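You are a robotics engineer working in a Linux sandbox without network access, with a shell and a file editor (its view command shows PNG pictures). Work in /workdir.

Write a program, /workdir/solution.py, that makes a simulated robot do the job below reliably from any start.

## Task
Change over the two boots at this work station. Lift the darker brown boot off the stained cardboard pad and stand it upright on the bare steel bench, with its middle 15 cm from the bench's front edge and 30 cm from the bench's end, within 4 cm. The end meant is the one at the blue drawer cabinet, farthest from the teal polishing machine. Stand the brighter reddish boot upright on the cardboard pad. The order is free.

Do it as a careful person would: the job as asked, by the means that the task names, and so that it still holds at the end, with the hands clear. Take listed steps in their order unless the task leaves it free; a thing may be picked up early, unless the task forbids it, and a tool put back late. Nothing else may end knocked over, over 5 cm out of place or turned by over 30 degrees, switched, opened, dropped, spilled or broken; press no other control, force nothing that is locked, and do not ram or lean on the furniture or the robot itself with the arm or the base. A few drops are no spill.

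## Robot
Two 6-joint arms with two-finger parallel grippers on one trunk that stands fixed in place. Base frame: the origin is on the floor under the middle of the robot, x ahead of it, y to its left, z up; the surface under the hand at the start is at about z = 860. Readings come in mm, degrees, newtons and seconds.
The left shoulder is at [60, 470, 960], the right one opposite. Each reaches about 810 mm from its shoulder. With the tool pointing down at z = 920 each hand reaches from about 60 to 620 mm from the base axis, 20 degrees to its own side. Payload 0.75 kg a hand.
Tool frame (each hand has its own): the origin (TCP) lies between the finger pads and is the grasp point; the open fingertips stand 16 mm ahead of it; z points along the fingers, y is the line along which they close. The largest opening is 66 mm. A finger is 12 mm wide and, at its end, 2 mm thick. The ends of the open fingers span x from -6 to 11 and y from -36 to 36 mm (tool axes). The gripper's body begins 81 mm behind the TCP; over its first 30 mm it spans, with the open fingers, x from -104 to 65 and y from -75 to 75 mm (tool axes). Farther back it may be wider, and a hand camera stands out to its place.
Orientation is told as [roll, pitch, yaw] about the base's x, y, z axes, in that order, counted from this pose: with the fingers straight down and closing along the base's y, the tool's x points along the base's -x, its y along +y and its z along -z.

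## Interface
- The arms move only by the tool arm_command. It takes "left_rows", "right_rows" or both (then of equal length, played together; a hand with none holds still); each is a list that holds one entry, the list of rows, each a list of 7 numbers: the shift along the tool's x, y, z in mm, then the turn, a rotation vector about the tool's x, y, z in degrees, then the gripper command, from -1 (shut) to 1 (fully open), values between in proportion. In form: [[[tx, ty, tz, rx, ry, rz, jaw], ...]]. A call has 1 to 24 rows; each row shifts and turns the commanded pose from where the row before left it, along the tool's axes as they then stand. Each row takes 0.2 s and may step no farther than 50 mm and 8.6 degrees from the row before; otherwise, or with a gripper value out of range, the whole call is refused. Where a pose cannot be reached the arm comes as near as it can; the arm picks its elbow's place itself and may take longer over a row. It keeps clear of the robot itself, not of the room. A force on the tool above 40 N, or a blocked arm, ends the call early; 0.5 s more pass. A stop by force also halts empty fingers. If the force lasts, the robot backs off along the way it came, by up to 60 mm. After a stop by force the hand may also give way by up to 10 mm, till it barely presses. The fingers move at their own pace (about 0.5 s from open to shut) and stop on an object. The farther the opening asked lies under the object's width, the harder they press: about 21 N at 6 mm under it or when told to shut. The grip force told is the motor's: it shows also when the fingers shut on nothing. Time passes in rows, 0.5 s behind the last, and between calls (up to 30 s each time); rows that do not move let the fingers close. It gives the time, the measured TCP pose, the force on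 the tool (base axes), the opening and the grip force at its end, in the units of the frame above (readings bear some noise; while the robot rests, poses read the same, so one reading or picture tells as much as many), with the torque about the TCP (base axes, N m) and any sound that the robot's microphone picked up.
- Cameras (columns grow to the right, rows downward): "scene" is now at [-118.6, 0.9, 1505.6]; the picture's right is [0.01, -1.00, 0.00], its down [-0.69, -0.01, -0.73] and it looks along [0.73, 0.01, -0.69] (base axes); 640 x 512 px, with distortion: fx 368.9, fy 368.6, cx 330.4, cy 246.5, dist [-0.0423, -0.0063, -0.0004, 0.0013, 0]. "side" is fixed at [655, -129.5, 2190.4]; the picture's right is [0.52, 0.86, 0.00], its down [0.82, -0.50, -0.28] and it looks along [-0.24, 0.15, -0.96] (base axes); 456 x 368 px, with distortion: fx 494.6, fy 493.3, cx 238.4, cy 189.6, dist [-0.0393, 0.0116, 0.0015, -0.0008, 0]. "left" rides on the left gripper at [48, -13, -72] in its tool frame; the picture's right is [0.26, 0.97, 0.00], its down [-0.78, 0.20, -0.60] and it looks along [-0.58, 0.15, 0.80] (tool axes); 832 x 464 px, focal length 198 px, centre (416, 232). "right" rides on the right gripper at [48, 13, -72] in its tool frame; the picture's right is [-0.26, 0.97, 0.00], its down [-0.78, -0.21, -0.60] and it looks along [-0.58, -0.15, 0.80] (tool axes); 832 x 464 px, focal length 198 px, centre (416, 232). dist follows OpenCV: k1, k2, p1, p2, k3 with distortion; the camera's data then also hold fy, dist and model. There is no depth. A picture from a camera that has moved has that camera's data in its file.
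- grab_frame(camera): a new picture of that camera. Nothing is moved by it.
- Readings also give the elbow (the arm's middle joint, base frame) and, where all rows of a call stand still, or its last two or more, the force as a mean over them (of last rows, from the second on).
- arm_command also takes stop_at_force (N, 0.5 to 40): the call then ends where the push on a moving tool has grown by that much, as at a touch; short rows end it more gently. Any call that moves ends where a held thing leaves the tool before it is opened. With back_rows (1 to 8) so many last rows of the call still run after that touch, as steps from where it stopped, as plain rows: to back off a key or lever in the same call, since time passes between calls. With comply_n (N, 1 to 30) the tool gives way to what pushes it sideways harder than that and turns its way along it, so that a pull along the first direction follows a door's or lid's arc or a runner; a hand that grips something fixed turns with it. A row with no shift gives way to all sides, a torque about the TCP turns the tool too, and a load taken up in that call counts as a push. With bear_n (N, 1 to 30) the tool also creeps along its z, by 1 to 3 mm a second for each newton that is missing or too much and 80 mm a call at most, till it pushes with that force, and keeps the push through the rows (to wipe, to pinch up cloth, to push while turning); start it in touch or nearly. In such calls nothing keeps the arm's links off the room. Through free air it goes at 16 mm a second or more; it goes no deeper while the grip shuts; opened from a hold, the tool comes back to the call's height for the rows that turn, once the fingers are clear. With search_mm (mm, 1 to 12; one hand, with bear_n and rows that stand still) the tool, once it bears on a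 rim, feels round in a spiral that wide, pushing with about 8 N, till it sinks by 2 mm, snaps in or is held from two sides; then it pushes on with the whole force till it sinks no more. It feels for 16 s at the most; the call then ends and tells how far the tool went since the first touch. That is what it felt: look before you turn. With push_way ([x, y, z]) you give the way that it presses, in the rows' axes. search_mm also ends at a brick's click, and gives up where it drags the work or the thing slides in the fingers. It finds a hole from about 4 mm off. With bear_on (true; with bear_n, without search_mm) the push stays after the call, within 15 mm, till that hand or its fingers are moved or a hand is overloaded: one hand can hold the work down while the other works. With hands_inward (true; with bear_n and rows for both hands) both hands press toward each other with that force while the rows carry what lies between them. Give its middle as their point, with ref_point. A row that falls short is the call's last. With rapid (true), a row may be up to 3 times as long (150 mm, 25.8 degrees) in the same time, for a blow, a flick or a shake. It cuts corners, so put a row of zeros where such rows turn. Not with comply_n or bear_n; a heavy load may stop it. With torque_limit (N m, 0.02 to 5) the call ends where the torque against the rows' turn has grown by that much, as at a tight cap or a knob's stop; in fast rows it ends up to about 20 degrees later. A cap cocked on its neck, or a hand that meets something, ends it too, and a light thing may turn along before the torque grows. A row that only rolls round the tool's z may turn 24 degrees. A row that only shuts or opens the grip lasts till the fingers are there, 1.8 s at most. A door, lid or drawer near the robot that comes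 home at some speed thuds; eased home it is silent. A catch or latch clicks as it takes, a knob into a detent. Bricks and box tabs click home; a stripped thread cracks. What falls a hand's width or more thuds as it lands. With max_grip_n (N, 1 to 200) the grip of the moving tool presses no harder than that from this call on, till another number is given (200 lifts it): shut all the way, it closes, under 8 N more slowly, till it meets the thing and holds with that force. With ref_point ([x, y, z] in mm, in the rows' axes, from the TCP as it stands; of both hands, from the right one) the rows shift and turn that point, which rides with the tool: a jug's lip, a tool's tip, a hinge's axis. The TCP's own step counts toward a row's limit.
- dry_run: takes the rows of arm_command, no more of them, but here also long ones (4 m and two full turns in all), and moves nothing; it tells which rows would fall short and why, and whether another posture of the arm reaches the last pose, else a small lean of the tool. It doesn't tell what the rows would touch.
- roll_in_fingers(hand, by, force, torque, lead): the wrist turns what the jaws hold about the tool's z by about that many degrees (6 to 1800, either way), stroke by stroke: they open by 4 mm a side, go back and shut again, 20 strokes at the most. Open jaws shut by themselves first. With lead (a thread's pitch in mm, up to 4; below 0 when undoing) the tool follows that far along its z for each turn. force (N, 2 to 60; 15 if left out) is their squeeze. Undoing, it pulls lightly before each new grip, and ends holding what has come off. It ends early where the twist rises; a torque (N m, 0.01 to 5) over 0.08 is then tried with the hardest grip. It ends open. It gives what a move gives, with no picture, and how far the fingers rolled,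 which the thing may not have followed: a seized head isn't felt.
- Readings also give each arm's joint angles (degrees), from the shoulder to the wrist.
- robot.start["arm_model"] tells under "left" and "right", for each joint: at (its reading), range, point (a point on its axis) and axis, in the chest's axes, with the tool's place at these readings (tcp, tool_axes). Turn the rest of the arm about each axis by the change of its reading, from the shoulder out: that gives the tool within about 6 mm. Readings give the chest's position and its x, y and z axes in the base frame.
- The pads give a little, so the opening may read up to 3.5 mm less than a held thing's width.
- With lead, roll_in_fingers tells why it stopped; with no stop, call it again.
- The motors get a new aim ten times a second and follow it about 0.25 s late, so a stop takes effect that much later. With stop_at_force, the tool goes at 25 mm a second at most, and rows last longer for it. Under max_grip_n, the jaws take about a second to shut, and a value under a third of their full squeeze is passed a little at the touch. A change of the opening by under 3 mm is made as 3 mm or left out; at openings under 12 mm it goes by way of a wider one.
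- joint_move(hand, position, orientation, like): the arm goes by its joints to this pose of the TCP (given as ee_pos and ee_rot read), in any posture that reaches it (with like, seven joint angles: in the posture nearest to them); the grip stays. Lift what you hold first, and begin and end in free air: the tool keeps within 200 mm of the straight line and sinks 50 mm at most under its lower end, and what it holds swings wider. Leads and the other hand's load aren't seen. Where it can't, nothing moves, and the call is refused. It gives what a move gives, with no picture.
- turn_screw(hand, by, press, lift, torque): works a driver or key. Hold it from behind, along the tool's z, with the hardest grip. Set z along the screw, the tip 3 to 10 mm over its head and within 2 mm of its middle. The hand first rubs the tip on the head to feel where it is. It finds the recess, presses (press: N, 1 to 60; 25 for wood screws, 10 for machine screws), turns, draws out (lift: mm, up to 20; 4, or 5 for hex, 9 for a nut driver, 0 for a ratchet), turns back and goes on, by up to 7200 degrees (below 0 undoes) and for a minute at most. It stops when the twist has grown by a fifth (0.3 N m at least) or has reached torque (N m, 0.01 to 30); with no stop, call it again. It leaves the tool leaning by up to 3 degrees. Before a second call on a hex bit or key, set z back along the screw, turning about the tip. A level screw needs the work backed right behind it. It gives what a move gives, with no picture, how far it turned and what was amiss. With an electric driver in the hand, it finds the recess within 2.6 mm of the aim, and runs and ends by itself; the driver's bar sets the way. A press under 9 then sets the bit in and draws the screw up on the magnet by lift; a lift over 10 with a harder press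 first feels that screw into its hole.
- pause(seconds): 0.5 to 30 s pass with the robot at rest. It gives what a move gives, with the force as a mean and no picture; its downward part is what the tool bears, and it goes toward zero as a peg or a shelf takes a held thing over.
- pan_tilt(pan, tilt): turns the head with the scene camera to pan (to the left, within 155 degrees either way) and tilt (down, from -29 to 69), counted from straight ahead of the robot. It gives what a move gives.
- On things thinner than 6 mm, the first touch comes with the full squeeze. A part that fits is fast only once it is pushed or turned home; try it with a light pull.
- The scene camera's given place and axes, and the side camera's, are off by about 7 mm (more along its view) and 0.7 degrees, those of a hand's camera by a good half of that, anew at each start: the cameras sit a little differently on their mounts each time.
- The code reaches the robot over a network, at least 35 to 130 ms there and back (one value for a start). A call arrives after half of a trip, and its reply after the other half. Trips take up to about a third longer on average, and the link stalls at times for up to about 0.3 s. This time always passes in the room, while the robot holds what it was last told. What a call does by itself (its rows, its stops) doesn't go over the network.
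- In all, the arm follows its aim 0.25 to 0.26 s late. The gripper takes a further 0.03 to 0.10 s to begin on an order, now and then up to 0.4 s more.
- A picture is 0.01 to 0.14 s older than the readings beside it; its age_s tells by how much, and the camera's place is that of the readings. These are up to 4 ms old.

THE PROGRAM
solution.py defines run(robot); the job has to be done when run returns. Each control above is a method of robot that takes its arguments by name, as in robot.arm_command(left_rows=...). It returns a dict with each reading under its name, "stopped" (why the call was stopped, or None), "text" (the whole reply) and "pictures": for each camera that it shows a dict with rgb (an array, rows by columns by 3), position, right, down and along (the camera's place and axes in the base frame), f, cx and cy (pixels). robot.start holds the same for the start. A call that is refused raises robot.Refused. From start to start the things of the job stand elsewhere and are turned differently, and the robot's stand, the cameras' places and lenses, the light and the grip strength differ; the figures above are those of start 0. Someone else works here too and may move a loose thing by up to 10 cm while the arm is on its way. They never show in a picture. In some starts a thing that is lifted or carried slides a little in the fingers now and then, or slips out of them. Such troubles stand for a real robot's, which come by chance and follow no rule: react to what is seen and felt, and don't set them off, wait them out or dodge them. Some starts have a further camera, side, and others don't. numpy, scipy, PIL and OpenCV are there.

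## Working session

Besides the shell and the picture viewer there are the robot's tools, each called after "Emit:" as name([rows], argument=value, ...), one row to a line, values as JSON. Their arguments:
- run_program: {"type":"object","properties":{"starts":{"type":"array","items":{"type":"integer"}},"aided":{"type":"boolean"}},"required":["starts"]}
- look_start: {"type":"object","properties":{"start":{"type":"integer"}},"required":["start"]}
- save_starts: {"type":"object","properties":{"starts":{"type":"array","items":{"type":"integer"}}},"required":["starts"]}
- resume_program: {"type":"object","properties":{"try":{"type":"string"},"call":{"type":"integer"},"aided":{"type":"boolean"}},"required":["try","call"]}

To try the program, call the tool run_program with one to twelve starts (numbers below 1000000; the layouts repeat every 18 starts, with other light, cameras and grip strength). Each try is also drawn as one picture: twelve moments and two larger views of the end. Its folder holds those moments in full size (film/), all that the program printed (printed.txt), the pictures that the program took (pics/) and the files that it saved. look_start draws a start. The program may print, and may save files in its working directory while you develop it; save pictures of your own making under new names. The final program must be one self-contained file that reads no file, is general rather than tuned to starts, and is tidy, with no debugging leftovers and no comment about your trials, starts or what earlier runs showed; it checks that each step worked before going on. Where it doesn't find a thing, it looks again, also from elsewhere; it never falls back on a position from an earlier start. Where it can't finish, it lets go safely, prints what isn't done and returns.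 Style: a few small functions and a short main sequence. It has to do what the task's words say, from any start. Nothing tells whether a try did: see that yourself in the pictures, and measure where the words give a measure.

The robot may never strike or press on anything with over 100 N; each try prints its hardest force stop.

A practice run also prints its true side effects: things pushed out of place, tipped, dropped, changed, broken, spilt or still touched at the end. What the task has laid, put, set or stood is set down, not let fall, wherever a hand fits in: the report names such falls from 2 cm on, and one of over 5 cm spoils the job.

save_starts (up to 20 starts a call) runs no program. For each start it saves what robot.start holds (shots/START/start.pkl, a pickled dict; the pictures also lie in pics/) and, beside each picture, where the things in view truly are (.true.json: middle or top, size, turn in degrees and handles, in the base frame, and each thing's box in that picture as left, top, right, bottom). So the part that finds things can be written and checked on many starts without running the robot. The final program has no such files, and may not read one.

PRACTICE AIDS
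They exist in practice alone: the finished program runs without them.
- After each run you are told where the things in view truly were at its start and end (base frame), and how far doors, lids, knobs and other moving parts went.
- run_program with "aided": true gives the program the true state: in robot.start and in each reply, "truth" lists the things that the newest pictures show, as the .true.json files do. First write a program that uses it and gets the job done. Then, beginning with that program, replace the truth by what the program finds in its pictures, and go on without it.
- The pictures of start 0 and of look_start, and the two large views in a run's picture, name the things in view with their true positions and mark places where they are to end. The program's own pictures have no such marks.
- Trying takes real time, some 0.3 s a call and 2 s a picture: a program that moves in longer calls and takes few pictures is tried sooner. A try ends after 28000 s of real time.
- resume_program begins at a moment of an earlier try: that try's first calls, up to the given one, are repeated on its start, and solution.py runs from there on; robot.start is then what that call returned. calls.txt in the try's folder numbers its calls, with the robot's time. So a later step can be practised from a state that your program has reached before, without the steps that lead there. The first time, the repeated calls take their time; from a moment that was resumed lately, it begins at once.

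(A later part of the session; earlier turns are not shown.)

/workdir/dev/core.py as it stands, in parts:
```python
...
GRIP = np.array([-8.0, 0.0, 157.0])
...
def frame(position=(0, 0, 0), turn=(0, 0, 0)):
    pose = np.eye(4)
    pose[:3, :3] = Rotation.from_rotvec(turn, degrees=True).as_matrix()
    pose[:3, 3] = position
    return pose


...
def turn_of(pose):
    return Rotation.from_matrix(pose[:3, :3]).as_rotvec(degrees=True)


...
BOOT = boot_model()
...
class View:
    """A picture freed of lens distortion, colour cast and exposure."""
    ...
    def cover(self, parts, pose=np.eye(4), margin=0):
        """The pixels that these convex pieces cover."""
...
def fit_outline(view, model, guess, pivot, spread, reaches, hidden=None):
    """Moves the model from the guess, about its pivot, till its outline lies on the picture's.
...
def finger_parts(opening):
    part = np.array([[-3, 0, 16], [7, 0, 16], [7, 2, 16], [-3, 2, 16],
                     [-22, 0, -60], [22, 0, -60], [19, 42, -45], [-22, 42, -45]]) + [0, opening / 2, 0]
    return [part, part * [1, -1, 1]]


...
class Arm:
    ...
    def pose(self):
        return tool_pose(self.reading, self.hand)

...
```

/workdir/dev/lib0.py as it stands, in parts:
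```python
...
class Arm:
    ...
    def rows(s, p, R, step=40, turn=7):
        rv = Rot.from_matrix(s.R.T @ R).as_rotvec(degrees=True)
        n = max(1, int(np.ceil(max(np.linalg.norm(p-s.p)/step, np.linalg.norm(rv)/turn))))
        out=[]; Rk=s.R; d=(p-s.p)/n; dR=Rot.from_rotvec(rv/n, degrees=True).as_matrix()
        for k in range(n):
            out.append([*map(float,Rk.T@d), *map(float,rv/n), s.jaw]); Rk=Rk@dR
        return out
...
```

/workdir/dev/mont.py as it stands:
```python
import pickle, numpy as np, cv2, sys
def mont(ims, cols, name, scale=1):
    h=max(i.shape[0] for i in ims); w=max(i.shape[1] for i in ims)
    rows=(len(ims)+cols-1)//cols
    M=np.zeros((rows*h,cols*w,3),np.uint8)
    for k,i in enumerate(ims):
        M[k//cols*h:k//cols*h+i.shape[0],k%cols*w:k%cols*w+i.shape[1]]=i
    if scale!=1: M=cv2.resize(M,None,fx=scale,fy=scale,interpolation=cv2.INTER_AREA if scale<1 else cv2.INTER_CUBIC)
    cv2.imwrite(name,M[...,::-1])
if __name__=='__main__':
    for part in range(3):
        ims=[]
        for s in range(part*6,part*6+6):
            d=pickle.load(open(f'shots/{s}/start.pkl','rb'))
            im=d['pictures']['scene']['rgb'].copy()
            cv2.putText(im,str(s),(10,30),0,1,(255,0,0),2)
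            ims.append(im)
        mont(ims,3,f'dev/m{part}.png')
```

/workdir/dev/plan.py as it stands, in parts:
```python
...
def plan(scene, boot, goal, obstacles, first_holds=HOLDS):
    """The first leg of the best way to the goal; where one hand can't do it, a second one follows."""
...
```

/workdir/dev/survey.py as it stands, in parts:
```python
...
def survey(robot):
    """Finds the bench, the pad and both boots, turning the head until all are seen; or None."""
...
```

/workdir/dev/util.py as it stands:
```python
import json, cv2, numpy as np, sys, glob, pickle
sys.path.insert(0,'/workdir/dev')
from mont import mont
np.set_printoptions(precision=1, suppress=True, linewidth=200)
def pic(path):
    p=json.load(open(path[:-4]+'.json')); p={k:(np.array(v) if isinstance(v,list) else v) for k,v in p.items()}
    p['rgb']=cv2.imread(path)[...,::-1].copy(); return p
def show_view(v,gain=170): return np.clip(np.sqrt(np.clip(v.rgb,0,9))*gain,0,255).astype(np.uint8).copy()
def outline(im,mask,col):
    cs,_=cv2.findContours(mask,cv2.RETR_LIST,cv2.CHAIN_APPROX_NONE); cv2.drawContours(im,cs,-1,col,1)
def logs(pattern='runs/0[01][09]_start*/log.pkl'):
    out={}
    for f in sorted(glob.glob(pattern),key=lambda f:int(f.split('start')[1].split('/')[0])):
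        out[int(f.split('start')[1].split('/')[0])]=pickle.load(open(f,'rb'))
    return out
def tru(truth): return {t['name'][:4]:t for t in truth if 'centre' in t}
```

```bash
cd /workdir; grep -v let_go runs/011_start20/printed.txt | cut -c1-170 | sed -n 1,75p; cat > dev/t19.py <<'EOF'
from util import *
import time
exec(open('dev/core.py').read()+open('dev/survey.py').read()+open('dev/plan.py').read())
ims=[];rows=[]
for s,L in logs('runs/012_*/log.pkl').items():
    for _,tilt,side,p,t,mount,err,w,hold,stand,t0 in L:
        if w<1: continue
        v=View(p); tool=v.pose@inv(mount); v.pose=tool@err@mount
        hid=v.cover(finger_parts(w),tool,3); exp=tool@inv(hold)
        fits=[fit_outline(v,BOOT,exp@frame(GRIP+(0,0,-dz),(roll*side,0,0))@frame(-GRIP),GRIP,(3,3,6,4,3,8),(25,18,12,8,5,3,3),hid) for dz in (0,12,24) for roll in (0,10)]
        b,sh=max(fits,key=lambda f:f[1])
        slide=(inv(b)@tool)[2,3]-hold[2,3]
        ts=(tool[2,3]-(stand@hold)[2,3])-(t['centre'][2]-t0['centre'][2])
        rows.append((s,tilt,w,sh,slide,ts,t['tilt']))
        if sh<0.45 or abs(slide-ts)>6 or ts>8:
            print(s,tilt,'w',w,'share %.2f'%sh,np.array([f[1]*10 for f in fits]).round(),'slide %.1f true %.1f'%(slide,ts),'tilt',t['tilt'],turn_of(inv(exp)@b))
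            im=show_view(v,210); outline(im,v.cover(BOOT.parts,b),(0,255,0)); ims.append(im[:330])
R=np.array(rows); print(len(R),'err sd',(R[:,4]-R[:,5]).std(),'mean',(R[:,4]-R[:,5]).mean(),'share',np.percentile(R[:,3],[0,10,50,90])*100)
mont(ims[:12],3,'dev/b.png',0.75)
EOF
python3 dev/t19.py
```

```text
SURVEY t10 bench (300,-484,860 y0) pad (292,683,0 y90) [450. 222.] {'dark': '(283,631,0 y92)', 'reddish': '(85,754,0 y101)'} | true dark(579,129,962 y90 t0 f864) redd(384
  plan ('left', -1, 45) cost 136 obst 1 (580,149,860 y93) -> (401,-32,860 y73) span 577 581 581
  plan ('left', -1, 45) cost 116 obst 0 (580,149,860 y93) -> (381,-12,860 y83) span 577 579 579
MOVE dark Goal(place=(150, 300), yaw=None, on_pad=False)
  plan ('left', -1, 45) cost 136 obst 1 (580,149,860 y93) -> (401,-32,860 y73) span 577 581 581
    see 0.83 grip [ 589.3  116.  1031.6] ypr [93.1  0.9 -0.5] moved [-25.   -7.6  14.6] tcp in boot [ 25.2 163.9  82.9]
  plan ('left', -1, 45) cost 194 obst 1 (590,121,860 y93) -> (411,-59,860 y63) span 601 601 588
    see 0.73 grip [ 583.   117.1 1024.3] ypr [92.1  1.3 -2.3] moved [ 1.6  6.3 -7.3] tcp in boot [-11.2  13.6  66.3]
    take t24 [ 581.3  113.7 1028.3] err [-1.7 -3.4  4. ] [-0.8 -0.2  0.2] span 577 w 66.0 dark(579,129,962 y90 t0 f864)
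    see 0.63 grip [ 580.5  115.7 1023.8] ypr [92.5  0.6 -1.9] moved [-1.2  2.6 -0.4] tcp in boot [-2.1 -0.9  4.4]
    take t25 [ 582.5  116.8 1029.1] err [2.  1.1 5.3] [-1.  -0.7 -0. ] span 576 w 66.0 dark(579,129,962 y90 t0 f864)
    see 0.60 grip [ 579.2  115.9 1024.2] ypr [92.1  0.6 -2.1] moved [0.2 1.3 0.5] tcp in boot [ 0.7 -3.5  4.7]
    take t26 [ 581.7  117.3 1029.2] err [2.5 1.4 5. ] [-0.9 -1.   0.8] span 576 w 66.0 dark(579,130,962 y90 t0 f864)
    see 0.63 grip [ 580.2  116.4 1023.7] ypr [92.3  0.5 -1.9] moved [ 0.4 -1.  -0.6] tcp in boot [ 0.8 -1.7  5.5]
    take t27 [ 580.5  117.5 1029.1] err [0.3 1.1 5.4] [-0.9 -0.7  0.8] span 576 w 66.0 dark(578,130,963 y90 t1 f864)
    see 0.63 grip [ 580.7  116.8 1023.9] ypr [92.4  0.5 -1.7] moved [ 0.4 -0.5  0.2] tcp in boot [0.7 0.  5.2]
    take t28 [ 580.2  117.3 1029.1] err [-0.5  0.5  5.2] [-0.7 -0.5  0.4] span 576 w 65.6 dark(577,130,963 y90 t1 f863)
    see 0.57 grip [ 580.5  116.6 1024.1] ypr [92.3  0.5 -1.8] moved [-0.2  0.2  0.2] tcp in boot [0.7 0.1 5. ]
    grip -1 w 12.8 F 30 [ 580.6  119.2 1027.7] dark(579,137,962 y78 t0 f864)
    carry t31 [ 579.4  118.5 1029.3] err [ -1.2  -0.7 -30.4] [1.3 3.  0.4] span 586 w 12.0 dark(577,136,964 y79 t1 f863)
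    carry t32 [ 581.6  116.6 1042.5] err [  1.   -2.6 -17.2] [ 1.6  1.8 -0.7] span 589 w 12.0 dark(580,135,977 y78 t2 f875)
   !! STOPPED stopped in row 3 (left hand): the force on the tool passed its limit at 40 N (the readings are from after the stop); the commanded pose is now the measured 
    carry t34 [ 580.5  115.4 1044.3] err [-20.3  11.  -15.4] [ 1.7  1.5 27.4] span 586 w 12.0 dark(580,133,979 y76 t1 f878)
    carry t35 [ 598.8   97.6 1028.8] err [-2.  -6.8  7.1] [ 0.1 -0.9  0.3] span 556 w 12.0 dark(607,112,965 y49 t4 f863)
    carry t36 [ 597.8   98.6 1028.7] err [-3.  -5.8  7. ] [-0.7 -0.9 -0.8] span 553 w 12.0 dark(606,113,965 y48 t4 f863)
    grip 1 w 65.6 F 0 [ 606.2  110.7 1030. ] dark(610,110,964 y48 t1 f863)
SURVEY t46 bench (300,-484,860 y0) pad (292,686,0 y90) [448. 222.] {'dark': '(317,611,0 y49)', 'reddish': '(85,754,0 y101)'} | true dark(611,109,962 y48 t0 f864) redd(384
  plan ('left', -1, 45) cost 150 obst 1 (614,129,860 y49) -> (395,-32,860 y69) span 561 572 572
  plan ('left', -1, 45) cost 141 obst 0 (614,129,860 y49) -> (395,-12,860 y79) span 561 576 576
MOVE dark Goal(place=(150, 300), yaw=None, on_pad=False)
  plan ('left', -1, 45) cost 150 obst 1 (614,129,860 y49) -> (395,-32,860 y69) span 561 572 572
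    see 0.95 grip [ 611.3   98.7 1020.1] ypr [50.8 -0.5  0.7] moved [-16.8 -17.5   3.1] tcp in boot [ 24.  180.   85.7]
  plan ('left', -1, 45) cost 163 obst 1 (616,107,860 y49) -> (396,-54,860 y69) span 573 591 591
    see 0.77 grip [ 607.4   96.3 1020.9] ypr [50.2 -0.2 -0.5] moved [-4.4  1.6  0.9] tcp in boot [-0.  17.5 57.2]
    take t58 [ 609.4   92.9 1028.9] err [ 2.  -3.4  8. ] [-0.4 -0.4 -0.3] span 562 w 65.6 dark(611,109,962 y48 t0 f864)
    see 0.37 grip [ 606.6   95.8 1019. ] ypr [50.4 -0.5 -0.4] moved [-0.9  0.3 -1.9] tcp in boot [-0.4 -4.1  9.9]
    take t59 [ 607.9   94.7 1027. ] err [ 1.3 -1.1  8. ] [-1.5 -0.1  0.7] span 557 w 65.6 dark(611,109,963 y48 t0 f864)
    see 0.50 grip [ 606.6   95.9 1019.5] ypr [50.5 -0.5 -0.3] moved [0.  0.1 0.5] tcp in boot [-0.  -1.8  7.4]
    take t60 [ 607.    95.4 1027.9] err [ 0.4 -0.5  8.4] [-1.3 -0.8  0.7] span 555 w 65.6 dark(610,109,963 y48 t1 f864)
    see 0.47 grip [ 606.8   95.7 1019.6] ypr [50.5 -0.5 -0.2] moved [-0.  -0.4  0.1] tcp in boot [-0.  -0.3  8.3]
    take t61 [ 606.5   95.8 1027.6] err [-0.3  0.1  8. ] [-1.3 -0.7  0.6] span 555 w 65.2 dark(610,110,963 y48 t1 f863)
    see 0.53 grip [ 607.1   95.3 1019.9] ypr [50.7 -0.5 -0.1] moved [-0.1 -0.4  0.2] tcp in boot [0.1 0.7 7.7]
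    take t62 [ 605.5   96.4 1027.1] err [-1.6  1.1  7.2] [-0.6 -0.1  0.4] span 556 w 65.2 dark(609,110,963 y48 t1 f863)
    see 0.50 grip [ 607.1   95.9 1019.7] ypr [50.6 -0.6 -0.2] moved [ 0.5  0.4 -0.2] tcp in boot [-0.6  1.5  7.5]
    grip -1 w 13.6 F 30 [ 603.8   93.8 1024.4] dark(610,112,962 y39 t0 f864)
    carry t66 [ 604.1   94.4 1024.8] err [  0.3   0.6 -31.6] [ 2.6  2.4 -0.4] span 568 w 12.0 dark(610,112,963 y39 t0 f864)
    carry t67 [ 605.    94.7 1030.8] err [  1.2   0.9 -25.6] [ 2.7  1.9 -0.7] span 569 w 9.6 dark(615,108,967 y45 t6 f863)
    carry t69 [ 564.4   35.  1059. ] err [0.3 1.4 2.6] [ 0.1 -0.6 -0.2] span 576 w 9.2 dark(577,45,995 y45 t10 f888)
    carry t72 [ 502.6  -24.2 1054.8] err [ 2.2 -2.4 -1.6] [ 0.4 -0.6  0.4] span 569 w 7.6 dark(517,-22,991 y30 t14 f881)
    carry t74 [ 440.8  -46.  1056.4] err [-3.6  0.9  0. ] [ 0.1 -0.2 -0.4] span 564 w 7.2 dark(454,-38,990 y50 t13 f880)
    carry t76 [ 388.8  -71.9 1065.3] err [-1.  -1.5  8.9] [-0.5 -0.3 -0.4] span 600 w 7.2 dark(401,-61,998 y69 t12 f889)
   !! STOPPED stopped in row 4 (left hand): the force on the tool passed its limit at 40 N (the readings are from after the stop); the commanded pose is now the measured 
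    carry t78 [ 388.9  -72.1 1040.4] err [-0.9 -1.7 22. ] [0.8 0.1 0.4] span 596 w 7.2 dark(400,-59,973 y70 t11 f865)
    carry t79 [ 385.1  -72.7 1033.1] err [-4.7 -2.3 14.7] [-1.1 -0.4 -0.3] span 586 w 7.6 dark(397,-59,966 y69 t12 f856)
    grip 1 w 65.6 F 0 [ 391.5  -69.9 1033. ] dark(404,-67,964 y68 t7 f858)
SURVEY t90 bench (300,-484,860 y0) pad (295,693,0 y89) [449.  225.4] {'dark': '(110,427,0 y63)', 'reddish': '(85,754,0 y101)'} | true dark(407,-73,961 y62 t2 f859) redd(3
  plan ('right', -1, 25) cost 47 obst 1 (408,-56,860 y63) -> (448,-183,860 y63) span 563 563 500
  plan ('right', -1, 25) cost 47 obst 0 (408,-56,860 y63) -> (448,-183,860 y63) span 563 563 500
MOVE dark Goal(place=(150, 300), yaw=None, on_pad=False)
  plan ('right', -1, 25) cost 47 obst 1 (408,-56,860 y63) -> (448,-183,860 y63) span 563 563 500
    see 0.75 grip [ 408.4  -68.1 1024.9] ypr [68.7 -0.5 -4.4] moved [-2.4 -6.1  7.9] tcp in boot [15.4 71.5 86.3]
  plan ('right', -1, 25) cost 47 obst 1 (423,-64,860 y63) -> (464,-191,860 y63) span 565 565 505
    see 0.64 grip [ 405.6  -72.  1021.2] ypr [68.4  0.  -5.1] moved [-4.6  1.5 -3.6] tcp in boot [ 1.2  7.8 67.4]
    take t103 [ 405.6  -71.6 1023.5] err [-0.   0.4  2.3] [ 0.3 -0.3  0.3] span 531 w 66.0 dark(407,-73,961 y62 t2 f859)
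    see 0.51 grip [ 399.6  -71.1 1020.3] ypr [68.6  0.3 -5.5] moved [-1.3  5.9 -0.3] tcp in boot [ 1.7 -6.   2.6]
    take t104 [ 401.9  -71.4 1018.6] err [ 2.3 -0.3 -1.7] [0.  0.1 0.2] span 530 w 66.0 dark(407,-73,961 y62 t2 f859)
    see 0.56 grip [ 398.9  -69.6 1020.9] ypr [68.8  0.6 -6. ] moved [1.1 1.1 0.7] tcp in boot [-0.6 -3.2 -2.6]
    take t105 [ 397.7  -69.5 1018.7] err [-1.2  0.1 -2.2] [-0.  -0.   0.1] span 530 w 66.0 dark(407,-73,961 y62 t2 f859)
    see 0.53 grip [ 398.   -69.2 1021.7] ypr [69.4  0.6 -5.9] moved [0.1 0.9 0.9] tcp in boot [-0.4  0.5 -3. ]
    grip -1 w 4.8 F 30 [ 396.5  -70.5 1019.8] dark(404,-75,961 y54 t2 f859)
    carry t108 [ 395.2  -71.9 1049.9] err [-1.3 -1.4 -1.9] [-0.5  0.2  0.2] span 544 w 4.8 dark(402,-77,991 y54 t2 f890)
    carry t109 [ 395.5  -71.5 1052.6] err [-1.  -1.   0.8] [-0.1  0.4  0.2] span 545 w 4.8 dark(402,-76,993 y54 t2 f892)
    carry t111 [ 399.5 -126.3 1045.3] err [ 2.7  4.2 -6.5] [-0.2  0.4 -0.3] span 505 w 4.8 dark(406,-130,986 y53 t2 f885)
    carry t113 [ 437.4 -198.7 1052.4] err [ 0.2 -1.2  0.6] [ 0.2  0.  -0. ] span 481 w 4.4 dark(444,-200,991 y55 t4 f884)
    carry t115 [ 437.5 -197.8 1024.7] err [ 0.3 -0.3 10.9] [ 1.5 -0.6 -0.1] span 463 w 4.4 dark(445,-199,964 y56 t4 f858)
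18 45 w 9.2 share 0.09 [1. 1. 1. 0. 0. 0.] slide -3.0 true -2.3 tilt 4 [11.1  0.6  0.3]
18 35 w 8.2 share 0.30 [1. 3. 1. 2. 0. 2.] slide -2.5 true 1.5 tilt 9 [ 9.2 -0.3 -5.1]
18 35 w 7.5 share 0.48 [1. 4. 1. 4. 0. 5.] slide 9.7 true 2.5 tilt 10 [9.1 0.8 0.1]
18 35 w 6.5 share 0.52 [3. 5. 2. 5. 3. 3.] slide 8.7 true -0.3 tilt 13 [11.   3.6  1.4]
18 45 w 7.8 share 0.09 [1. 1. 1. 1. 1. 1.] slide -3.2 true -1.5 tilt 14 [ 9.4 -5.7  0.1]
18 45 w 7.5 share 0.11 [1. 1. 1. 0. 1. 0.] slide 11.1 true -2.0 tilt 13 [-2.2  0.1 -1.5]
18 25 w 6.1 share 0.41 [4. 3. 4. 2. 3. 3.] slide 2.6 true 1.2 tilt 1 [-0.7 -0.3  4.2]
19 15 w 4.6 share 0.39 [3. 3. 4. 1. 3. 2.] slide 0.6 true -1.1 tilt 1 [-3.   0.3 -2.3]
19 45 w 12.3 share 0.40 [1. 4. 2. 2. 2. 2.] slide -0.4 true -0.3 tilt 2 [-6.4  2.2 -3.9]
20 15 w 4.0 share 0.44 [4. 3. 4. 4. 4. 3.] slide 2.3 true 0.3 tilt 1 [-1.7 -0.3 -3.7]
20 25 w 3.6 share 0.47 [3. 1. 5. 1. 5. 5.] slide 31.8 true 36.7 tilt 4 [-0.2 -0.4 -2.7]
23 35 w 11.0 share 0.30 [3. 2. 2. 2. 2. 1.] slide 0.4 true -0.1 tilt 2 [ 1.2  1.3 -6.8]
23 45 w 12.0 share 0.43 [4. 3. 1. 2. 1. 2.] slide -1.9 true -1.0 tilt 4 [-4.9  1.7 -7.3]
23 25 w 7.6 share 0.33 [3. 2. 3. 2. 2. 1.] slide -0.6 true 0.5 tilt 3 [ 2.2  2.5 -6.9]
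23 15 w 4.8 share 0.40 [3. 1. 4. 2. 3. 1.] slide -0.8 true 0.6 tilt 1 [ 4.4  0.3 -8.6]
24 35 w 12.0 share 0.13 [1. 1. 1. 0. 1. 1.] slide 0.9 true 0.9 tilt 2 [-2.2  0.3  7.3]
24 35 w 11.2 share 0.21 [0. 1. 1. 1. 1. 2.] slide 23.9 true -3.4 tilt 2 [-7.2 -5.1 -3.7]
24 45 w 8.0 share 0.31 [1. 2. 2. 1. 2. 3.] slide 22.2 true -0.2 tilt 13 [-10.9  -2.8  -2. ]
24 45 w 12.4 share 0.18 [0. 1. 1. 2. 1. 2.] slide 18.3 true 1.0 tilt 3 [-14.3  -0.6   1.1]
24 25 w 7.6 share 0.23 [2. 1. 2. 1. 2. 1.] slide -3.5 true 0.2 tilt 2 [ 1.   2.8 -6.6]
24 35 w 8.8 share 0.24 [1. 1. 2. 2. 1. 2.] slide 25.2 true -0.1 tilt 11 [-6.7 -3.1  5.6]
24 25 w 8.0 share 0.23 [2. 2. 2. 2. 2. 1.] slide -0.8 true 1.0 tilt 3 [0.4 2.3 1.8]
24 45 w 11.6 share 0.24 [1. 2. 2. 2. 1. 2.] slide 17.5 true 1.1 tilt 2 [-11.3  -3.2   2.2]
25 45 w 11.2 share 0.40 [3. 4. 3. 3. 1. 2.] slide 0.9 true 0.7 tilt 3 [-6.3 -0.8  0.2]
25 15 w 4.3 share 0.44 [4. 2. 4. 3. 4. 2.] slide 0.2 true -0.1 tilt 0 [-2.1 -0.  -4. ]
25 45 w 12.2 share 0.25 [0. 2. 1. 2. 2. 2.] slide 13.8 true 0.3 tilt 2 [-8.7 -1.6 -1.3]
25 35 w 10.8 share 0.20 [2. 2. 1. 1. 2. 1.] slide -0.7 true 0.9 tilt 1 [ 0.2  0.2 -5.2]
25 25 w 6.5 share 0.36 [3. 2. 4. 3. 3. 1.] slide 2.1 true 0.9 tilt 1 [  3.6   0.7 -11.5]
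25 45 w 11.9 share 0.26 [1. 2. 1. 3. 2. 2.] slide 16.3 true 0.0 tilt 3 [-12.8  -2.3  -0.3]
26 35 w 7.6 share 0.30 [3. 2. 3. 3. 2. 2.] slide -4.2 true 3.7 tilt 14 [0.4 5.7 1.3]
28 45 w 9.2 share 0.33 [3. 3. 3. 3. 3. 2.] slide 9.4 true 5.2 tilt 7 [-4.8  0.5  1.9]
28 45 w 4.8 share 0.33 [1. 1. 3. 2. 3. 2.] slide 10.0 true 22.5 tilt 2 [1.9 2.8 6.9]
30 45 w 8.4 share 0.57 [6. 5. 4. 4. 2. 4.] slide -7.6 true 1.8 tilt 12 [-7.1  3.4 -0.8]
34 25 w 7.0 share 0.41 [4. 4. 3. 3. 3. 3.] slide -2.8 true -1.0 tilt 2 [-3.3  1.4  4.4]
34 15 w 4.1 share 0.31 [3. 2. 3. 1. 3. 2.] slide 2.2 true -0.3 tilt 0 [-0.7 -0.  -2.4]
34 45 w 2.6 share 0.45 [3. 3. 3. 3. 2. 4.] slide 26.7 true 28.0 tilt 4 [-9.1 -2.3 -4. ]
34 45 w 12.2 share 0.21 [2. 1. 1. 0. 1. 2.] slide 21.5 true -1.7 tilt 3 [-8.4 -4.9 -9.2]
89 err sd 7.032695067897206 mean 0.9749576421476226 share [ 8.9 23.3 52.9 70. ]
```

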